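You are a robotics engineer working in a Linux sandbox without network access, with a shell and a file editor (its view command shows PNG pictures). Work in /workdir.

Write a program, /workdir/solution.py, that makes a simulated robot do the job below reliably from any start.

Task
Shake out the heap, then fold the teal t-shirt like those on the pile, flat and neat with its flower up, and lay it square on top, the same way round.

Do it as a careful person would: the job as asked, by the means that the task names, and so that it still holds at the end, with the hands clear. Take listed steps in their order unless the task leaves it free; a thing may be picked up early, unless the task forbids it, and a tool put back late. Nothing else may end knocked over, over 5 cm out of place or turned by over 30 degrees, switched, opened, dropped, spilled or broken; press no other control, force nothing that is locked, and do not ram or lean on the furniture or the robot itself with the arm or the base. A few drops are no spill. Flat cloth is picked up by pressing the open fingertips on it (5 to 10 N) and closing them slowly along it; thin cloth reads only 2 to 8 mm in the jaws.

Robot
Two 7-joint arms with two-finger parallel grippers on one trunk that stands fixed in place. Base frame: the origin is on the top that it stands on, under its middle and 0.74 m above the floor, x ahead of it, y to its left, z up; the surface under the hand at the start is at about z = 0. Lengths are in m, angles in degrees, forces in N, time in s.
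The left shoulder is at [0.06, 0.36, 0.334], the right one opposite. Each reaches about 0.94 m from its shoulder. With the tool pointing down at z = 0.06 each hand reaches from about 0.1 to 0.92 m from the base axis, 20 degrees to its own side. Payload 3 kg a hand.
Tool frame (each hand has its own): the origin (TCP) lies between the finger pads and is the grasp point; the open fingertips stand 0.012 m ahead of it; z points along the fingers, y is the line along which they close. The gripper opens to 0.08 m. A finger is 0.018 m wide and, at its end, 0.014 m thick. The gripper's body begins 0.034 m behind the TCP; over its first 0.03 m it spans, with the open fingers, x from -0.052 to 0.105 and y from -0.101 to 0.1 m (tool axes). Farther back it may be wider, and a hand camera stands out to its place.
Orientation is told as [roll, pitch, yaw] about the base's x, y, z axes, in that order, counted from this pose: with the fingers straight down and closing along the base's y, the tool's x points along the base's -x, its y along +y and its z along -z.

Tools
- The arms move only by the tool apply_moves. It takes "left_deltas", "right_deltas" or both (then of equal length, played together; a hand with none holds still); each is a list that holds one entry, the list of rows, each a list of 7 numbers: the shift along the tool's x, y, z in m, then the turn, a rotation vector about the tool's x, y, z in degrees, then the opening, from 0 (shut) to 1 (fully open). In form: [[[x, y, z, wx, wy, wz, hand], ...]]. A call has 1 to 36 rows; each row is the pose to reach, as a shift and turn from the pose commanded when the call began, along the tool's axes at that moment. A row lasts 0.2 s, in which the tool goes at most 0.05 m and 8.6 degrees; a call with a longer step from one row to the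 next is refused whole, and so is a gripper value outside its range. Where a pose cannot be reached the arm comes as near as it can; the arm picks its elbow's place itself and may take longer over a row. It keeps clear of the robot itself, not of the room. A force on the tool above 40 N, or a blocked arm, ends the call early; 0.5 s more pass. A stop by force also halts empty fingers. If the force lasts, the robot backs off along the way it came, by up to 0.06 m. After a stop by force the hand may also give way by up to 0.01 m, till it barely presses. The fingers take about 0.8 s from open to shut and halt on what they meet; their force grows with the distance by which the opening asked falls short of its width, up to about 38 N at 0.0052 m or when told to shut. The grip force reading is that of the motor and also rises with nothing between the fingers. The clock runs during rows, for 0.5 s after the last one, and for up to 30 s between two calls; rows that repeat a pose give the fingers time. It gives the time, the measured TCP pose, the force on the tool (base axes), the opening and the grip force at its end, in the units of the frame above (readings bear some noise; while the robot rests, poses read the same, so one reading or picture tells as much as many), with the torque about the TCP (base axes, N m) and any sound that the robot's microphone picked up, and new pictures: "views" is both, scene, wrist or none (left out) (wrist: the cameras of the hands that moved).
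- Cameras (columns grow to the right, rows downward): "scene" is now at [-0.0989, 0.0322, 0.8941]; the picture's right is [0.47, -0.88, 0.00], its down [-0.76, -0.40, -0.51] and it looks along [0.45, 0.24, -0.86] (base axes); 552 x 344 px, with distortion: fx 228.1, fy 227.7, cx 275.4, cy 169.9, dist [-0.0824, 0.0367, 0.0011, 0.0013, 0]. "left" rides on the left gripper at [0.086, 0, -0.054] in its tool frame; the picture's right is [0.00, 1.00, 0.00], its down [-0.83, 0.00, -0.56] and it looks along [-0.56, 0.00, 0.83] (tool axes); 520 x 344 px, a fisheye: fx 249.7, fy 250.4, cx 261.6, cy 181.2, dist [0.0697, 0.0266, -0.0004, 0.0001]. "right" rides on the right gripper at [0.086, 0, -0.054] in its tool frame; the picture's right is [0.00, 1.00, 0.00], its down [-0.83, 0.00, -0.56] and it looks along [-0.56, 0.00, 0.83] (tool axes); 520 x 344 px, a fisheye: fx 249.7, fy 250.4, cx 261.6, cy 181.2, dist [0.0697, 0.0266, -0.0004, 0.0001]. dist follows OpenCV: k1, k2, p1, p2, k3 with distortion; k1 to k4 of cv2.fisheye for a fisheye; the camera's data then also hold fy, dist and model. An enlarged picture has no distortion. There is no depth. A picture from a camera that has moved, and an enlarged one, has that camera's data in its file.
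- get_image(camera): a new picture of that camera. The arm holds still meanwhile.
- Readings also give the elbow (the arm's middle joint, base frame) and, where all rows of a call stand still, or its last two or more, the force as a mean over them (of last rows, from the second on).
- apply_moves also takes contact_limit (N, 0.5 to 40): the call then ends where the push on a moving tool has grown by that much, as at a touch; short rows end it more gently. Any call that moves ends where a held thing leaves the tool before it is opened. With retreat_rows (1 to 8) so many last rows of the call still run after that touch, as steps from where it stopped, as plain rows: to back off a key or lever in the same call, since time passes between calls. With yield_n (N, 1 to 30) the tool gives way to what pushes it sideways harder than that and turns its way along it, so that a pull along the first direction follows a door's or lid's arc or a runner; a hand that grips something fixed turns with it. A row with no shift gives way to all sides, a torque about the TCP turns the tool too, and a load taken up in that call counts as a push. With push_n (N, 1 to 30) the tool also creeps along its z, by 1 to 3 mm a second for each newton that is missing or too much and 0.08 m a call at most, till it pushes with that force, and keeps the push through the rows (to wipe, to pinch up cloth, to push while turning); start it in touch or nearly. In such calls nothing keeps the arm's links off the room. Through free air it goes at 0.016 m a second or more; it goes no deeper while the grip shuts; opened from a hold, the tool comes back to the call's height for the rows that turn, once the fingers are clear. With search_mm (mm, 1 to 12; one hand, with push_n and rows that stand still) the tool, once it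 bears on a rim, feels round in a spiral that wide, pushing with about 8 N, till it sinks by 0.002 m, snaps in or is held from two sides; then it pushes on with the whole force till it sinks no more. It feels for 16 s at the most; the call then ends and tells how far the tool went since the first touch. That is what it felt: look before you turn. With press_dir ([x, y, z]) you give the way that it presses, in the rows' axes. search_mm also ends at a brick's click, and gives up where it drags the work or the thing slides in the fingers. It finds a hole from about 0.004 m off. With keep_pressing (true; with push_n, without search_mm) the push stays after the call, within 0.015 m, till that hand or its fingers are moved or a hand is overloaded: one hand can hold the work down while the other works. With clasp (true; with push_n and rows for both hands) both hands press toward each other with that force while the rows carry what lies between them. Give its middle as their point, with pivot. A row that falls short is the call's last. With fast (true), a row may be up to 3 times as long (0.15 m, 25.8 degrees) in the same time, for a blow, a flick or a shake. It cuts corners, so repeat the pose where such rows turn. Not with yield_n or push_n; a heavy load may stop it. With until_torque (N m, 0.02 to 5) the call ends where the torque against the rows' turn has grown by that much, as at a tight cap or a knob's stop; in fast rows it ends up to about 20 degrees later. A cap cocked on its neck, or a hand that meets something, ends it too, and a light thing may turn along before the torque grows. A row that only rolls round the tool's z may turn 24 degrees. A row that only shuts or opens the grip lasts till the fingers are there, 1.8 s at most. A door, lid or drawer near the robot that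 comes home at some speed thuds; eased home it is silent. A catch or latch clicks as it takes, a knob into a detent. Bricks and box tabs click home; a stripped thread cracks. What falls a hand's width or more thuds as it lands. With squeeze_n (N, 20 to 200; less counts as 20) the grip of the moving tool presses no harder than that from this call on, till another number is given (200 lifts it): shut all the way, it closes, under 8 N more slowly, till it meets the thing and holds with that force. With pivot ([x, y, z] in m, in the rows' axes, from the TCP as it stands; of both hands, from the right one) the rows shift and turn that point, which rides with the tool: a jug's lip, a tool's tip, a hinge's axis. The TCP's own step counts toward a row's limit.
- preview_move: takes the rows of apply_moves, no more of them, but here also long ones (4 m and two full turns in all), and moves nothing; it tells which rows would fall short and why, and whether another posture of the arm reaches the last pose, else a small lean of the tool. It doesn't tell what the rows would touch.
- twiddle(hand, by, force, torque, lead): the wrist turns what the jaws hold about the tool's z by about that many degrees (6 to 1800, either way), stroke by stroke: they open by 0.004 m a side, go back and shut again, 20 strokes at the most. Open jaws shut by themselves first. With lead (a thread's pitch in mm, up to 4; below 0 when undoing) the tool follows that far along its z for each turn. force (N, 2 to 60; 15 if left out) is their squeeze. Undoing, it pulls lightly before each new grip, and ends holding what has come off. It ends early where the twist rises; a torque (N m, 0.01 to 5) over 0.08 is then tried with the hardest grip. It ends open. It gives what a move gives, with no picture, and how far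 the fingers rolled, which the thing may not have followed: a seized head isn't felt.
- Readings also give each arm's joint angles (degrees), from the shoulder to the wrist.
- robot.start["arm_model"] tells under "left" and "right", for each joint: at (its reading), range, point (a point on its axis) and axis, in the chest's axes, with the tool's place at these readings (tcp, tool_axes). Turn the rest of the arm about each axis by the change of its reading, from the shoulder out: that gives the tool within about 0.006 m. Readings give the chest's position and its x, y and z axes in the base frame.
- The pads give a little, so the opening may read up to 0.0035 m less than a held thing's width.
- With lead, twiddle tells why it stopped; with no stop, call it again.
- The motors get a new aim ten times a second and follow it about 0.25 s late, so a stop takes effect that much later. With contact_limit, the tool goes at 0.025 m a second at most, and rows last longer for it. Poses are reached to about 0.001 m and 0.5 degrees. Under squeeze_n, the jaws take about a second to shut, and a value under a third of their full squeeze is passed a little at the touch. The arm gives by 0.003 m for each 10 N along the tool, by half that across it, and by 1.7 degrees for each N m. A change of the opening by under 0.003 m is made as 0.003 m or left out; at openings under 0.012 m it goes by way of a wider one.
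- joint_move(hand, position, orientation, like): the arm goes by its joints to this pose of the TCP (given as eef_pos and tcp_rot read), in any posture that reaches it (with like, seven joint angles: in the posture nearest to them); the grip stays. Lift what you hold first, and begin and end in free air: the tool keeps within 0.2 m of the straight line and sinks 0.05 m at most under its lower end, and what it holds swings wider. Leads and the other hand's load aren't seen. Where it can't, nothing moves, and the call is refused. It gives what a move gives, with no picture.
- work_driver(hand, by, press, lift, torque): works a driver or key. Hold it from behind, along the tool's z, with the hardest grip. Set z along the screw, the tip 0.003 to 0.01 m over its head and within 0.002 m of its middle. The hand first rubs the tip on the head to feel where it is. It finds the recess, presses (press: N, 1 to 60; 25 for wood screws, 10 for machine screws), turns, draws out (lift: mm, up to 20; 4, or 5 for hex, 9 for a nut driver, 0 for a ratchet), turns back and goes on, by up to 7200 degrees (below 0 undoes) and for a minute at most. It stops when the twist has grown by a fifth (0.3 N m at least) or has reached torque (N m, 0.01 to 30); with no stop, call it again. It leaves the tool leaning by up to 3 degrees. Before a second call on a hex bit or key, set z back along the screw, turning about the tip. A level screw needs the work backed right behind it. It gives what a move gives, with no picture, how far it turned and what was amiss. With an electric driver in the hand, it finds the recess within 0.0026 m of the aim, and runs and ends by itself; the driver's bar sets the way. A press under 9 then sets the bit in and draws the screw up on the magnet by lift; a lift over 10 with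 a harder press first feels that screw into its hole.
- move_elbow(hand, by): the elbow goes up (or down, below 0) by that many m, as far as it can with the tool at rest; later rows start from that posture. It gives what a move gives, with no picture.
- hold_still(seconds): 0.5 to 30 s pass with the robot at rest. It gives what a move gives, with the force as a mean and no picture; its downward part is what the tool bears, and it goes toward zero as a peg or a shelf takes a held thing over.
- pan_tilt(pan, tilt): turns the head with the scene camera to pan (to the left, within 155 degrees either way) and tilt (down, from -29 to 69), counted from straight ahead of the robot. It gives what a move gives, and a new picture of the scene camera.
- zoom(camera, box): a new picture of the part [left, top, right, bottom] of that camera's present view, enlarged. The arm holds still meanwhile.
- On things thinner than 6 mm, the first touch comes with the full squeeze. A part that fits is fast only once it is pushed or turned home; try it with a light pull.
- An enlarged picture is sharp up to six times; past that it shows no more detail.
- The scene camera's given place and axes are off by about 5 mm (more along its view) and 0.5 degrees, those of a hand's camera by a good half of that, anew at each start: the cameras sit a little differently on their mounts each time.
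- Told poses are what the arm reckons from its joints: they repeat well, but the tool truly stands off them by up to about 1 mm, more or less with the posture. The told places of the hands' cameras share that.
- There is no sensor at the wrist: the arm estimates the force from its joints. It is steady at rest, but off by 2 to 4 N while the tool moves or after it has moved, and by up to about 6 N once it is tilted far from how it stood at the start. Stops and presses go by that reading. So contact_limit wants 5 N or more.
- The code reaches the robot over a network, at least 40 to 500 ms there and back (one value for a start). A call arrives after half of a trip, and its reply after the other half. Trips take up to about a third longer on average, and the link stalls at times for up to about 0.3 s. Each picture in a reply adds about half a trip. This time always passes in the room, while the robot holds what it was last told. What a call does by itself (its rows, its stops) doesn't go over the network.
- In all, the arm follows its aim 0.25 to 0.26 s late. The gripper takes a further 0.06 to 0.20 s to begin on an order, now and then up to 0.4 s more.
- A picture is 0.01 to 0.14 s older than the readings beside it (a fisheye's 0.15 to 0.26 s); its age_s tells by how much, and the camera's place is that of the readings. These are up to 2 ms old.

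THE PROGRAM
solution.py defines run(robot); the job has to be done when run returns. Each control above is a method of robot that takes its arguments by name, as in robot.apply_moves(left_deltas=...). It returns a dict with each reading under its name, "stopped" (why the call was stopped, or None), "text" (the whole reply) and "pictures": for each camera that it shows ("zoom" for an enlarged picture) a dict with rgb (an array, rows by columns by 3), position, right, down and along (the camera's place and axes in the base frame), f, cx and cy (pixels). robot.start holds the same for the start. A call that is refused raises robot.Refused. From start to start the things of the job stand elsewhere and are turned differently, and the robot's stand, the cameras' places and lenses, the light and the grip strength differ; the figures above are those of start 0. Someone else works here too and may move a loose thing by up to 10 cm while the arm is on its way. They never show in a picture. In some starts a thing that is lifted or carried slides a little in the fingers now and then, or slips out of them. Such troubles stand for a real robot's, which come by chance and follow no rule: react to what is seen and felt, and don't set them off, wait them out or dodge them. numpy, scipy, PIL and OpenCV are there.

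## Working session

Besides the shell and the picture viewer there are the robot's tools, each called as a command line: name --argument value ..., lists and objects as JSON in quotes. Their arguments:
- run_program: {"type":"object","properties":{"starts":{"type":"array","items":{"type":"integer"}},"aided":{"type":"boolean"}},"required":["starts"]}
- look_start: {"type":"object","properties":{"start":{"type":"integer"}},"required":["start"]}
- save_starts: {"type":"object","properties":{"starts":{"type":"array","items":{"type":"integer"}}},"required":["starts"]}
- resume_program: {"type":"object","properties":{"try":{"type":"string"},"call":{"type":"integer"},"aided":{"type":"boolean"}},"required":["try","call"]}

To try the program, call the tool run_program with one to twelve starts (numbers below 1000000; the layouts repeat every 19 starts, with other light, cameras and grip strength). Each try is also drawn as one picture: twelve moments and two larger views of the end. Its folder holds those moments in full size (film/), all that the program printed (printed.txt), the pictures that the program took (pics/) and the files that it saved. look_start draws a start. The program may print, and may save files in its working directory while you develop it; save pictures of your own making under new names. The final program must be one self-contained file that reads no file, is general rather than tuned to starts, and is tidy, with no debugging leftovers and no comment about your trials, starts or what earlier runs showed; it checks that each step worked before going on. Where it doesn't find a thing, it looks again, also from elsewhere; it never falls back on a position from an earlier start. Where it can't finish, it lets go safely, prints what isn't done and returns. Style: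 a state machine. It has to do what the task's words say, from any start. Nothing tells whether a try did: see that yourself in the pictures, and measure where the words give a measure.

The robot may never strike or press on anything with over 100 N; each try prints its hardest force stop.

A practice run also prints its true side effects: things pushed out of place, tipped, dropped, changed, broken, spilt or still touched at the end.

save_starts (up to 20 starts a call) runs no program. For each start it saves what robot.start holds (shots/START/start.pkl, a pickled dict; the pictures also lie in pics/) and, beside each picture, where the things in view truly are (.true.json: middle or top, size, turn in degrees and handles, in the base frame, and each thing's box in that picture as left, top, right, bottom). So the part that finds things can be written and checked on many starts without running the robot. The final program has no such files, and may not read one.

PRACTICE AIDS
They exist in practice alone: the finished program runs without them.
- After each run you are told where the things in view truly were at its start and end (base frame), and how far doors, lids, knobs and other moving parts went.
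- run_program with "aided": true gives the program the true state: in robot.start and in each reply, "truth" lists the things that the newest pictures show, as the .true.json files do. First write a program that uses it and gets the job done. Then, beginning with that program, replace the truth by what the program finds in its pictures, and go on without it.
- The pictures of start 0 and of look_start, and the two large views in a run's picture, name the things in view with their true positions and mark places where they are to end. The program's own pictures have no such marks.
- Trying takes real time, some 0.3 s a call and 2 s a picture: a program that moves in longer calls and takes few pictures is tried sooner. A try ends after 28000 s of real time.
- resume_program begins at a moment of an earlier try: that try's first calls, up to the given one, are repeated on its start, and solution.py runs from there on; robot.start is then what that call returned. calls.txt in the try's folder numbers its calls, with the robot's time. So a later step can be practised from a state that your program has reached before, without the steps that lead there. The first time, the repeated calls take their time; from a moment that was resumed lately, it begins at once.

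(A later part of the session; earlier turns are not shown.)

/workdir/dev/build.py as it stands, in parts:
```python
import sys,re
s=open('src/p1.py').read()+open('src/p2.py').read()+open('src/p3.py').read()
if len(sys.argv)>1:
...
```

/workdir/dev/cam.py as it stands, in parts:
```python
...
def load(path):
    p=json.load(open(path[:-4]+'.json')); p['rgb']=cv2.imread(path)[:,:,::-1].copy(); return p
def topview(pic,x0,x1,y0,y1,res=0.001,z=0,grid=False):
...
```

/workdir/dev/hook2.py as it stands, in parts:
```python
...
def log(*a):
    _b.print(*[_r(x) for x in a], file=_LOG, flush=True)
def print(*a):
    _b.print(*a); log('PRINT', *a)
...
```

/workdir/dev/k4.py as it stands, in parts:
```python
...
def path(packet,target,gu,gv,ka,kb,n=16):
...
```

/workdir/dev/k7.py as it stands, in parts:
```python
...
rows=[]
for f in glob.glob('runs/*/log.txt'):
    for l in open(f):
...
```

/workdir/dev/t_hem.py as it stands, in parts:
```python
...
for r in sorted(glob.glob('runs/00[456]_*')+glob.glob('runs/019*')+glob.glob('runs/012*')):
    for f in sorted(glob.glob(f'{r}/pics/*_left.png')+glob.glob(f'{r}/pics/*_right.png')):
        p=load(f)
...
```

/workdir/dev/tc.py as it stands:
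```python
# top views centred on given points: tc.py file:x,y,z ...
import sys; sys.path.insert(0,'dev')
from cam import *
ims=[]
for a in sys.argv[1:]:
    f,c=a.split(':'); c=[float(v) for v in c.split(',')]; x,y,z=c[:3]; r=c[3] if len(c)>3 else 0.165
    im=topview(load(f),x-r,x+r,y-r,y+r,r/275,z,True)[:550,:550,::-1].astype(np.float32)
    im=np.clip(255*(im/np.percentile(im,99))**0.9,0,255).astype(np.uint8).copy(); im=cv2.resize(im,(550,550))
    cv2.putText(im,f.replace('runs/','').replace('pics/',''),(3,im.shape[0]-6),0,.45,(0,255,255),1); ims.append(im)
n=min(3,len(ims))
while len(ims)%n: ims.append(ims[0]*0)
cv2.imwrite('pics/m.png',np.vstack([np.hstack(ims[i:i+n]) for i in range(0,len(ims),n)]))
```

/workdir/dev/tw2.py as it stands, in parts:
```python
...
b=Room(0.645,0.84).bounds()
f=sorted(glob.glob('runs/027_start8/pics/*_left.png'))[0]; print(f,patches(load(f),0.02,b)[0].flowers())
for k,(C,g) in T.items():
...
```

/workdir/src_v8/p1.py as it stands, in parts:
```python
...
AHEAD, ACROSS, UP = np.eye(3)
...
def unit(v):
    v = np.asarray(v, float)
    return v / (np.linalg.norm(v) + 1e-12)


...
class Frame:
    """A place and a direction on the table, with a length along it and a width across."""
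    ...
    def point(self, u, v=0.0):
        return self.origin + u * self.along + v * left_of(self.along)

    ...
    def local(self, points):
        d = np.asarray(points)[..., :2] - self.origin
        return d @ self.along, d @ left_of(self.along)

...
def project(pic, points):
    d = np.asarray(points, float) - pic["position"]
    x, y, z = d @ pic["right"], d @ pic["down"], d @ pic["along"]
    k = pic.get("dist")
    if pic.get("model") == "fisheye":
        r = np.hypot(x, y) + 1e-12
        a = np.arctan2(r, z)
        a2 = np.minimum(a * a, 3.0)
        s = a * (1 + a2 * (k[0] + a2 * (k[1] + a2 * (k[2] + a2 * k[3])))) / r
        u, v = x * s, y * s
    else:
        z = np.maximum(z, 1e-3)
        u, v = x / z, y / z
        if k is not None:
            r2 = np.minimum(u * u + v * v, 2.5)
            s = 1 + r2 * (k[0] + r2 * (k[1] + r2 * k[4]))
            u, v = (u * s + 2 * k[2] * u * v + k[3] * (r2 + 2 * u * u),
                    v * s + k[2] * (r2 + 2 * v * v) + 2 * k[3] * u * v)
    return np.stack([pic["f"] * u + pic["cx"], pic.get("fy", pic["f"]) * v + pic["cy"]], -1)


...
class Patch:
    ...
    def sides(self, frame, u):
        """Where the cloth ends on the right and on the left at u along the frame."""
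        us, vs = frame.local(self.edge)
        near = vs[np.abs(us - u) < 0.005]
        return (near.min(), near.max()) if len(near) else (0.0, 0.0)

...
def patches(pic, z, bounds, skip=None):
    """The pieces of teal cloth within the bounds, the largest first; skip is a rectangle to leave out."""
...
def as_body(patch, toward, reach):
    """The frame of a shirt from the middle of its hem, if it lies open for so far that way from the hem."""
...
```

View /workdir/pics/m1.png

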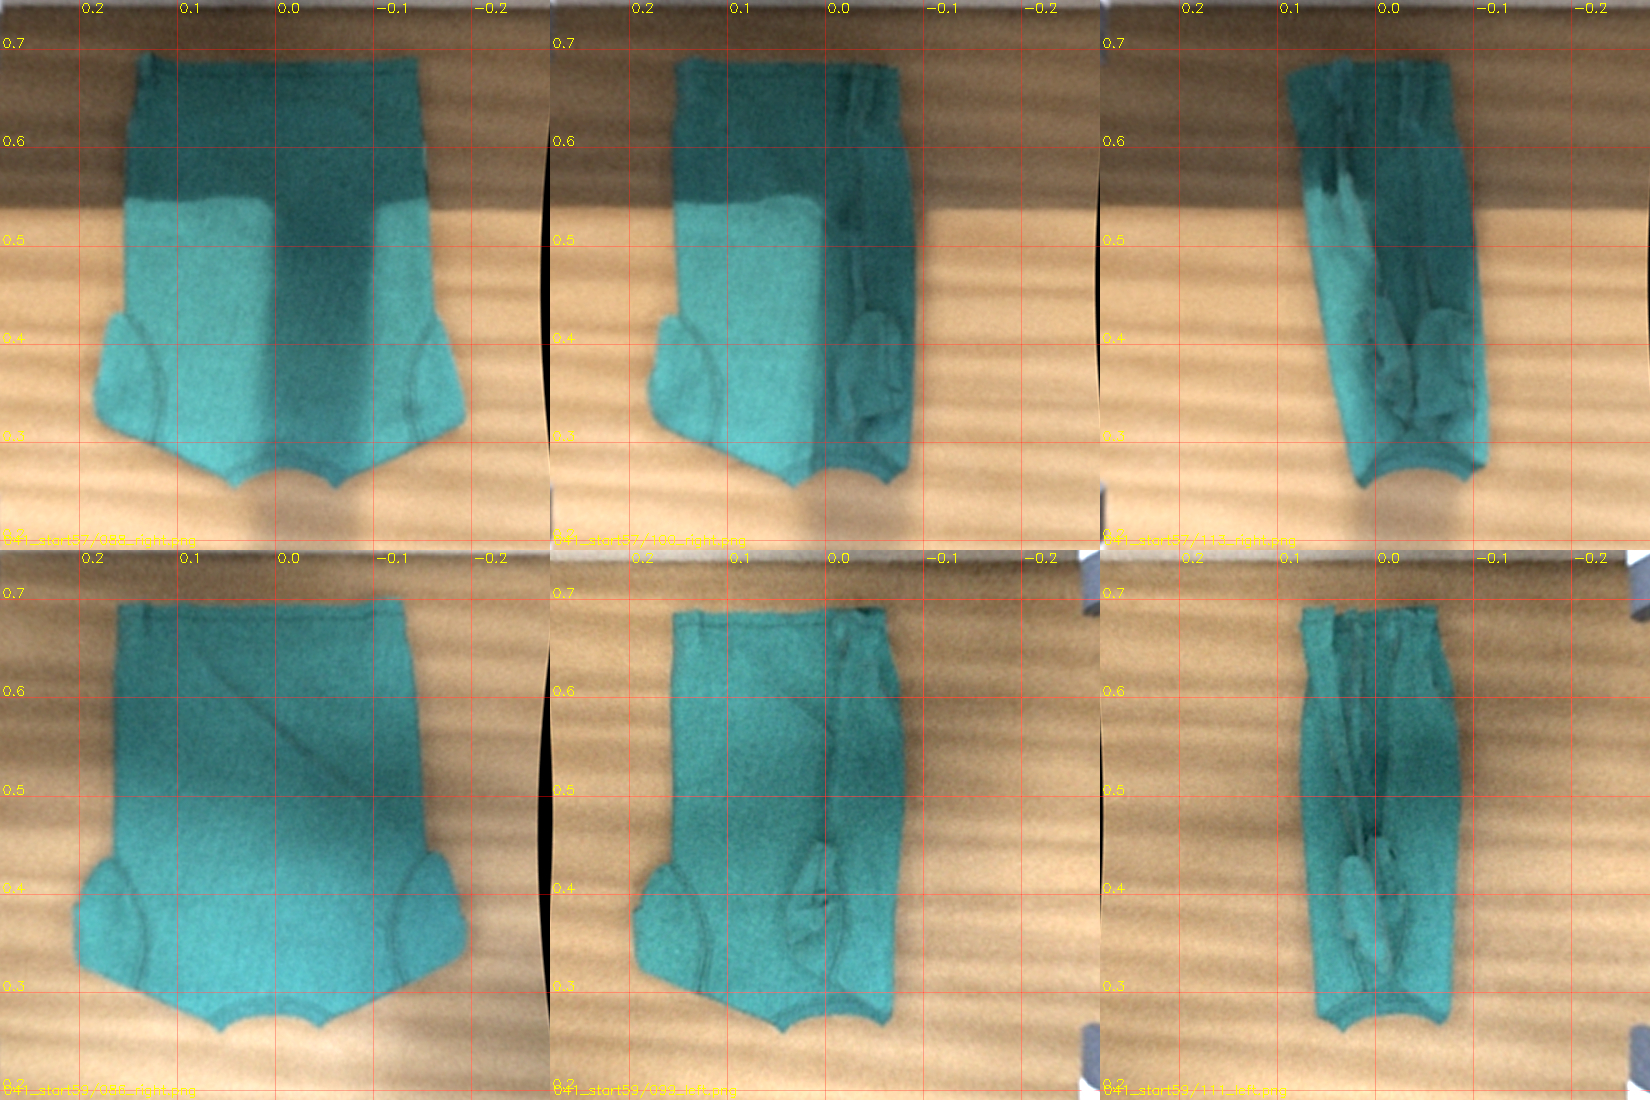

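View /workdir/pics/m.png

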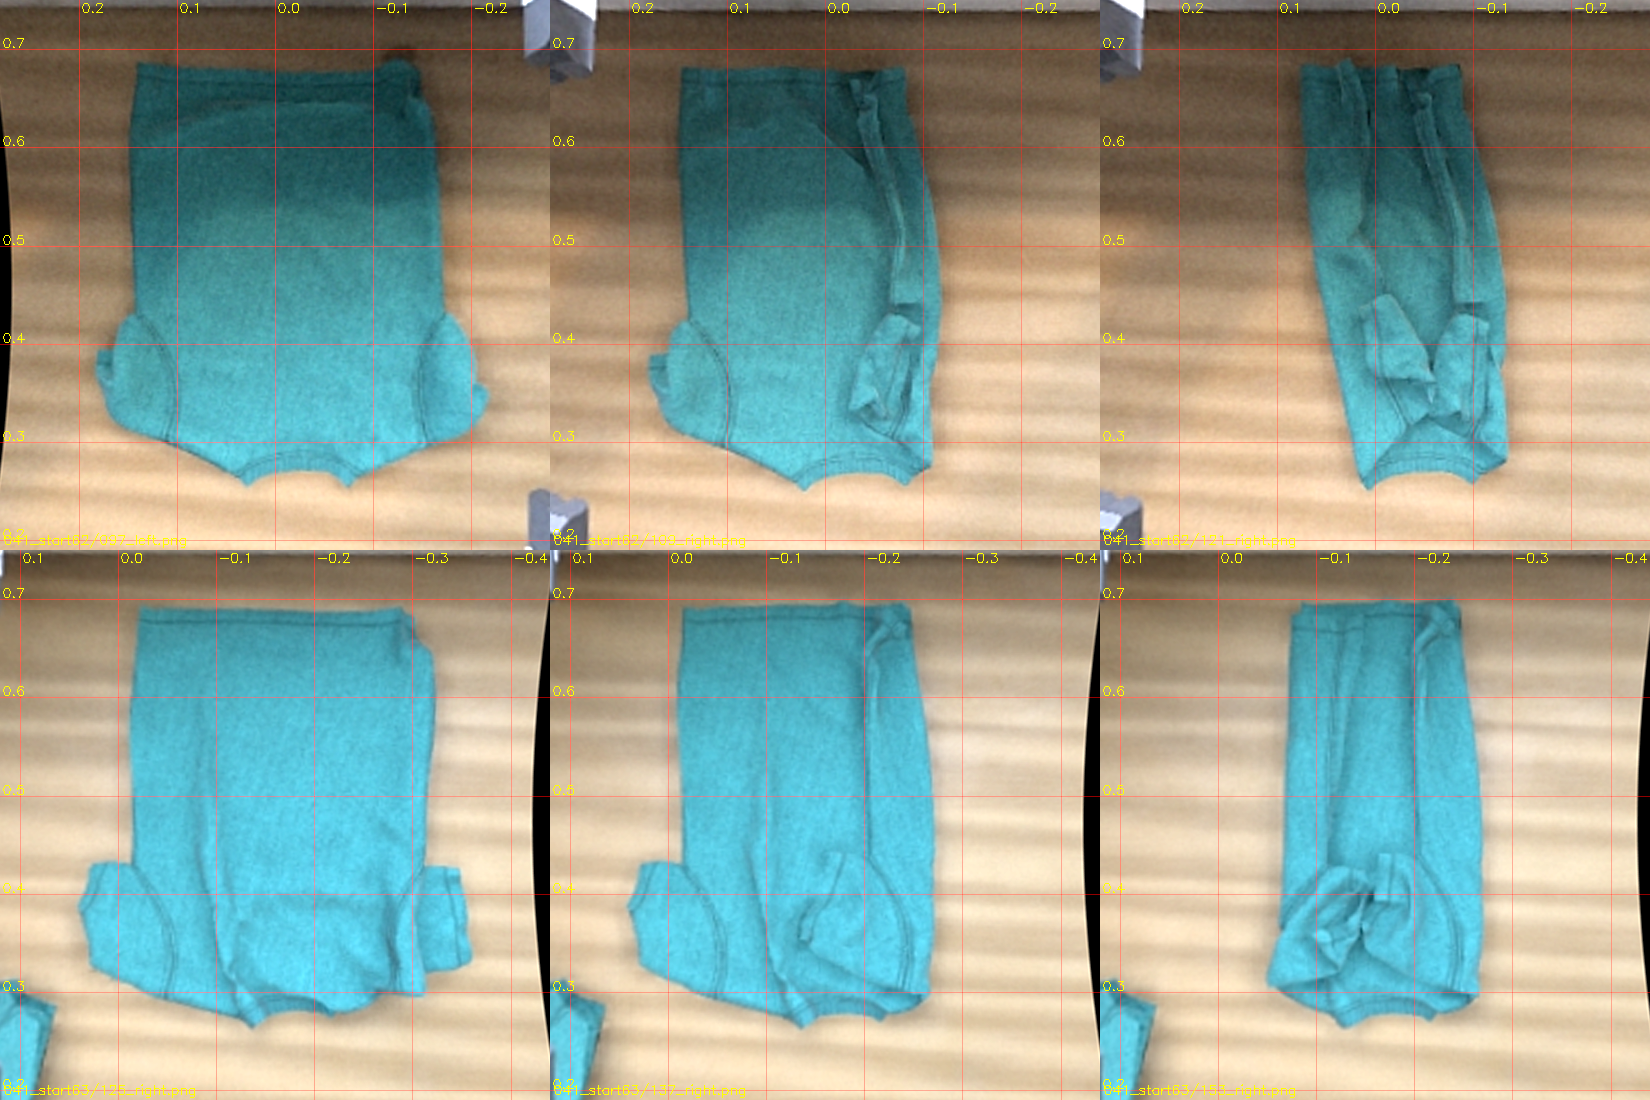

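```bash
cd /workdir; cat > dev/sd.py <<'E'
# side-fold data from logs
import sys,glob,re,ast,os; sys.path.insert(0,'dev')
from cam import load, topview
exec(open('src/p1.py').read()+open('src/p2.py').read())
def pics_of(run):
    out=[]
    for f in sorted(glob.glob(run+'/pics/*_left.png')+glob.glob(run+'/pics/*_right.png')):
        p=load(f)
        if p['along'][2]<-0.8 and p['position'][2]>0.48: out.append((f,p))
    return out
def shirt_patch(p,ymax):
    ps=patches(p,0.006,Frame(np.array([0.1,ymax-0.6]),AHEAD[:2],0.64,1.2)); return ps[0] if ps else None
def neck(p,sh):
    us,vs=sh.local(p.edge); n=vs[us>us.max()-0.015]; return (n.min()+n.max())/2
for run in sys.argv[1:]:
    L=open(run+'/log.txt').read().split('\n'); folds=[]
    for i,l in enumerate(L):
        if l.startswith('STATE fold_side'):
            blk=[]
            for m in L[i+1:]:
                if m.startswith('STATE'): break
                blk.append(m)
            pi=[ast.literal_eval(m.split('pinch',1)[1].strip()) for m in blk if m.startswith('   pinch')]; lg=[ast.literal_eval(m.split('let_go',1)[1].strip()) for m in blk if m.startswith('   let_go')]
            w=[re.findall(r' w (0\.\d+)',m) for m in blk if ' n=12 ' in m]
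            if pi and lg: folds.append((pi[0],lg[0],w[:1]))
    if not folds: continue
    s=int(run.split('start')[1]); B=s%19 in (6,7,9,10,12,14,16)
    P=[(f,shirt_patch(p,0.07 if B else 0.3)) for f,p in pics_of(run)]; P=[(f,p) for f,p in P if p and p.whole]
    k=max(i for i,(f,p) in enumerate(P) if p.area>0.118 and as_body(p,[-1,0],0.2))
    P=P[k:k+3]; sh=as_body(P[0][1],[-1,0],0.2)
    us,vs=sh.local(P[0][1].edge); n=vs[us>sh.length-0.025]; n=(n.min()+n.max())/2; sh.along=unit(sh.point(sh.length,n)-sh.origin)
    U=np.array([0.03,0.1,0.17,0.22,0.27,0.32,0.36,0.385])
    print(run,[os.path.basename(f) for f,_ in P],'L %.3f'%sh.length)
    for j,(pi,lg,w) in enumerate(folds[-2:][:len(P)-1]):
        side=(1,-1)[j]; hs=sorted(pi,key=lambda h:pi[h][0][0]); t=''
        for h in hs:
            t+=' %s u%3.0f v%4.0f->%4.0f yaw%5.0f tilt%3.0f |'%(h[0],1000*sh.local(np.array(pi[h][0]))[0],1000*side*sh.local(np.array(pi[h][0]))[1],1000*side*sh.local(np.array(lg[h][0]))[1],pi[h][1],math.degrees(math.acos(-pi[h][2][2])))
        b,a=P[j][1],P[j+1][1]
        f=lambda p,sd:' '.join('%4.0f'%(1000*sd*p.sides(sh,u)[sd>0]) for u in U)
        print('  ',t,w,'\n      before',f(b,side),'\n      after ',f(a,side),'  neck moved %.0f'%(1000*side*(neck(a,sh)-neck(b,sh))),'other moved',' '.join('%.0f'%(1000*side*(a.sides(sh,u)[side<0]-b.sides(sh,u)[side<0])) for u in (0.03,0.17,0.32)))
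E
python3 dev/sd.py runs/033_* runs/041_* runs/031_*
```

```text
runs/033_start38 ['087_right.png', '101_right.png', '113_right.png'] L 0.426
    l u321 v 187->  18 yaw -179 tilt 40 | r u 31 v 136->  55 yaw  -23 tilt 20 | [['0.0031', '0.0031']] 
      before  141  151  151  150  169  192  196  148 
      after    66   84   96   97   95   92   88   85   neck moved 2 other moved 1 3 5
    r u321 v 187->  17 yaw  169 tilt 40 | l u 31 v 144->  46 yaw   25 tilt 20 | [['0.0035', '0.0027']] 
      before  147  156  156  157  206  193  173  135 
      after    79   81   84   82   79   71   64   58   neck moved -15 other moved -2 -4 -14
runs/033_start42 ['093_left.png', '106_right.png', '121_right.png'] L 0.442
    l u337 v 195->  16 yaw -169 tilt 10 | r u 40 v 147->  50 yaw  -25 tilt 20 | [['0.0029', '0.0032']] 
      before  147  161  160  161  197  201  196  180 
      after    86   88   92   92   92   93   92   91   neck moved 5 other moved 8 10 8
    r u337 v 185->  25 yaw  179 tilt 10 | l u 41 v 141->  55 yaw   11 tilt 20 | [['0.0023', '0.0023']] 
      before  144  151  153  154  179  190  188  157 
      after    95   92   93   91   91   91   91   92   neck moved 1 other moved 2 1 4
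runs/033_start45 ['129_right.png', '140_right.png', '152_right.png'] L 0.422
    l u317 v 193->  11 yaw  -13 tilt 20 | r u 43 v 136->  54 yaw  -25 tilt 20 | [['0.0025', '0.0044']] 
      before  136  155  157  156  205  198  188  160 
      after    80   88   97  100   99   98   92   85   neck moved 5 other moved 1 3 8
    r u317 v 157->  46 yaw  155 tilt 20 | l u 43 v 135->  55 yaw   -1 tilt 20 | [['0.0030', '0.0025']] 
      before  131  150  146  143  147  162  167  142 
      after    75   89   95   99   96  100  103  105   neck moved -4 other moved -0 0 -1
runs/033_start50 ['130_right.png', '142_right.png', '156_right.png'] L 0.426
    l u321 v 170->  36 yaw   -9 tilt 20 | r u 30 v 138->  53 yaw  -21 tilt 20 | [['0.0032', '0.0024']] 
      before  142  150  153  155  184  174  163  151 
      after    59   75   93   94   92   89   87   87   neck moved 1 other moved -2 4 4
    r u321 v 190->  16 yaw    3 tilt 10 | l u 30 v 138->  54 yaw    3 tilt 10 | [['0.0024', '0.0032']] 
      before  142  150  150  151  194  195  186  153 
      after    90   94   89   87   87   88   88   89   neck moved -2 other moved -2 -1 -5
runs/033_start53 ['093_right.png', '107_right.png', '119_right.png'] L 0.431
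    l u327 v 180->  25 yaw -176 tilt 10 | r u 36 v 131->  59 yaw   -8 tilt 20 | [['0.0032', '0.0042']] 
      before  132  155  156  154  172  184  180  163 
      after    67   77   92   93   94   94   93   93   neck moved 8 other moved -1 1 6
    r u327 v 189->  15 yaw    4 tilt  0 | l u 36 v 144->  46 yaw    4 tilt 20 | [['0.0024', '0.0049']] 
      before  148  155  157  156  183  191  178  130 
      after    91   91   88   85   82   81   81   81   neck moved 2 other moved 0 -0 0
runs/041_start57 ['088_right.png', '100_right.png', '113_right.png'] L 0.428
    l u323 v 167->  31 yaw -178 tilt 40 | r u 31 v 139->  47 yaw  -22 tilt 20 | [['0.0051', '0.0029']] 
      before  144  147  149  150  159  172  177  156 
      after    73   80   83   81   79   76   72   71   neck moved -6 other moved -7 2 4
    r u323 v 184->  13 yaw  170 tilt 40 | l u 31 v 144->  43 yaw   14 tilt 20 | [['0.0031', '0.0031']] 
      before  148  155  155  155  178  189  180  131 
      after    85   76   72   66   60   53   46   40   neck moved -32 other moved -2 -9 -23
runs/041_start59 ['086_right.png', '099_left.png', '111_left.png'] L 0.426
    l u321 v 190->   7 yaw -178 tilt 40 | r u 33 v 139->  45 yaw  -22 tilt 20 | [['0.0042', '0.0027']] 
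      before  144  153  156  156  182  192  191  151 
      after    80   89   92   88   82   76   74   73   neck moved 4 other moved 11 13 14
    r u321 v 179->  17 yaw   26 tilt 20 | l u 33 v 129->  56 yaw   14 tilt 20 | [['0.0034', '0.0065']] 
      before  134  140  140  144  170  184  179  128 
      after    54   58   62   61   60   57   54   54   neck moved -12 other moved -1 -6 -10
runs/041_start62 ['097_left.png', '109_right.png', '121_right.png'] L 0.421
    l u316 v 169->  30 yaw -176 tilt 40 | r u 30 v 136->  50 yaw  -20 tilt 20 | [['0.0050', '0.0048']] 
      before  141  152  151  147  162  173  181  159 
      after    69   81   90   90   87   76   71   70   neck moved -7 other moved -5 -3 -2
    r u317 v 199->  -1 yaw  172 tilt 40 | l u 30 v 152->  34 yaw   16 tilt 20 | [['0.0025', '0.0022']] 
      before  157  164  165  164  189  203  183  133 
      after    86   87   83   80   74   66   62   57   neck moved -22 other moved -7 -11 -18
runs/041_start63 ['125_right.png', '137_right.png', '153_right.png'] L 0.420
    l u315 v 199->   2 yaw   -4 tilt 20 | r u 30 v 143->  46 yaw  -28 tilt 20 | [['0.0024', '0.0024']] 
      before  148  157  154  156  197  205  166  158 
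      after    80   95  107  112  114  119  116  118   neck moved 3 other moved -6 1 2
    r u315 v 186->  15 yaw    8 tilt 20 | l u 30 v 149->  40 yaw   -4 tilt 20 | [['0.0024', '0.0024']] 
      before  154  154  147  142  181  188  177  155 
      after    94   92   91   88   87   88   94   95   neck moved -9 other moved 2 2 2
runs/041_start65 ['114_left.png', '126_right.png', '141_right.png'] L 0.430
    l u325 v 196->   6 yaw  -14 tilt 10 | r u 46 v 151->  39 yaw  -14 tilt 20 | [['0.0032', '0.0028']] 
      before  153  156  159  158  193  200  195  154 
      after    77   82   81   80   78   77   74   71   neck moved -5 other moved -3 -1 -2
    r u326 v 183->  18 yaw  178 tilt 10 | l u 47 v 148->  41 yaw   10 tilt 20 | [['0.0021', '0.0028']] 
      before  151  155  155  156  173  186  183  155 
      after    92   90   89   86   83   77   74   71   neck moved -15 other moved 2 -4 -12
runs/031_start40 ['086_left.png', '099_right.png', '112_right.png'] L 0.424
    l u319 v 191->  21 yaw -178 tilt 40 | r u 32 v 130->  57 yaw  -22 tilt 20 | [['0.0032', '0.0044']] 
      before  135  151  149  148  194  196  191  147 
      after    67   80   89   92   91   89   88   87   neck moved -3 other moved 0 1 -3
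    r u319 v 198->  12 yaw  170 tilt 40 | l u 32 v 145->  41 yaw   26 tilt 20 | [['0.0032', '0.0028']] 
      before  149  159  160  159  202  204  189  135 
      after    76   86   88   83   80   75   68   64   neck moved -10 other moved -1 -7 -16
runs/031_start44 ['128_right.png', '140_right.png'] L 0.428
    l u323 v 219->  -6 yaw    1 tilt 20 | r u 30 v 147->  40 yaw  -23 tilt 20 | [['0.0020', '0.0018']] 
      before  152  156  158  157  209  226  191  164 
      after    79   82   93   94   94   97   96   95   neck moved -2 other moved -1 -2 -0
runs/031_start45 ['131_right.png', '144_right.png', '155_right.png'] L 0.422
    l u318 v 191->  31 yaw  -22 tilt 20 | r u 41 v 144->  52 yaw  -22 tilt 20 | [['0.0030', '0.0025']] 
      before  148  152  153  152  185  194  169  147 
      after    96  100  103  103  104  104  102   99   neck moved 2 other moved 1 -0 1
    r u318 v 189->  31 yaw  158 tilt 40 | l u 42 v 144->  53 yaw   14 tilt 20 | [['0.0028', '0.0030']] 
      before  148  152  152  152  172  195  182  128 
      after    94   94   97   98   96   93  105   92   neck moved 7 other moved 1 1 1
runs/031_start47 ['136_right.png', '148_right.png', '163_right.png'] L 0.426
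    l u321 v 158->  57 yaw  -11 tilt 20 | r u 30 v 135->  55 yaw  -23 tilt 20 | [['0.0040', '0.0063']] 
      before  140  149  151  149  153  164  166  159 
      after    67   78   85   85   87   91   73   76   neck moved -3 other moved -1 -2 -0
    r u320 v 194->  20 yaw   13 tilt 10 | l u 30 v 144->  45 yaw    1 tilt 20 | [['0.0030', '0.0026']] 
      before  149  155  158  159  200  201  193  149 
      after    89   93   94   97   98  103  104  102   neck moved 3 other moved 1 0 1
runs/031_start49 ['123_right.png', '136_right.png', '148_right.png'] L 0.428
    l u323 v 187->  33 yaw  -14 tilt 20 | r u 30 v 145->  51 yaw  -14 tilt 20 | [['0.0037', '0.0022']] 
      before  150  157  160  161  174  193  202  140 
      after    87   94   97   97   97   97   96   96   neck moved -7 other moved -0 1 2
    r u323 v 177->  44 yaw  178 tilt 40 | l u 30 v 151->  46 yaw   10 tilt 20 | [['0.0022', '0.0033']] 
      before  155  154  151  151  165  182  184  153 
      after    89   89   97  101  104  108  109  111   neck moved -1 other moved 9 4 0
```

```bash
cd /workdir; a=runs/041_start59/pics; b=runs/041_start62/pics; c=runs/041_start63/pics; python3 dev/tc.py $a/124_right.png:0.5,-0.02,0.02 $a/139_left.png:0.226,0.519,0.06 $c/166_right.png:0.52,-0.16,0.02 $b/134_right.png:0.5,-0.04,0.02 $b/149_left.png:0.259,0.552,0.06 runs/041_start65/pics/166_right.png:0.38,0,0.006,0.26
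```

```text
(no output)
```

View /workdir/pics/m.png

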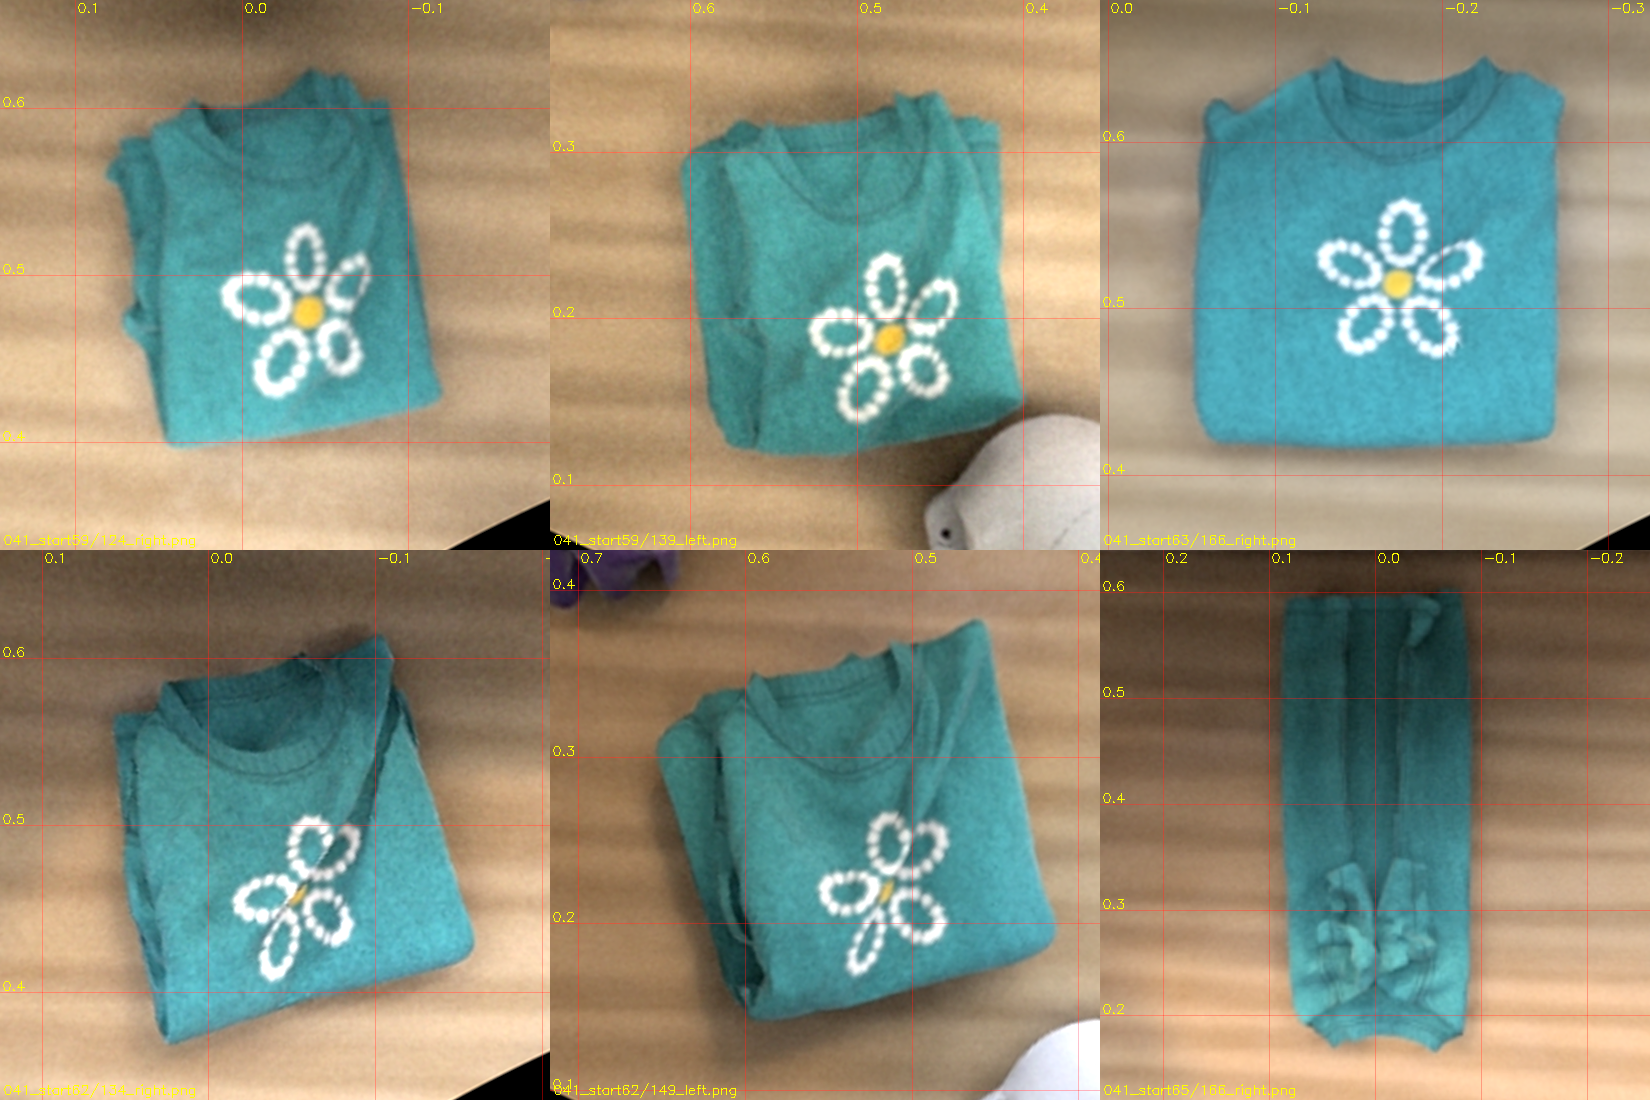

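```bash
cd /workdir; python3 - <<'E'
import sys; sys.path.insert(0,'dev')
from cam import *
import glob
S=[('033_start38','087',0),('033_start42','093',0),('033_start53','093',0),('031_start40','086',0),('041_start65','114',0),('033_start45','129',-.17),('033_start50','130',-.14),('031_start44','128',-.15),('031_start45','131',-.17),('031_start47','136',-.12),('031_start49','123',0),('041_start64','121',-.19)]
ims=[]
for r,n,y in S:
    f=glob.glob(f'runs/{r}/pics/{n}_*.png')[0]; x=0.38 if int(r[-2:])%19 in (4,8,15,17) else 0.47
    im=topview(load(f),x-.25,x+.25,y-.25,y+.25,.5/420,0.006)[:420,:420,::-1].astype(np.float32)
    im=np.clip(255*(im/np.percentile(im,99))**0.9,0,255).astype(np.uint8).copy(); cv2.putText(im,r,(3,412),0,.5,(0,0,255),1); ims.append(im)
cv2.imwrite('pics/m.png',np.vstack([np.hstack(ims[i:i+4]) for i in range(0,12,4)]))
E
```

```text
(no output)
```

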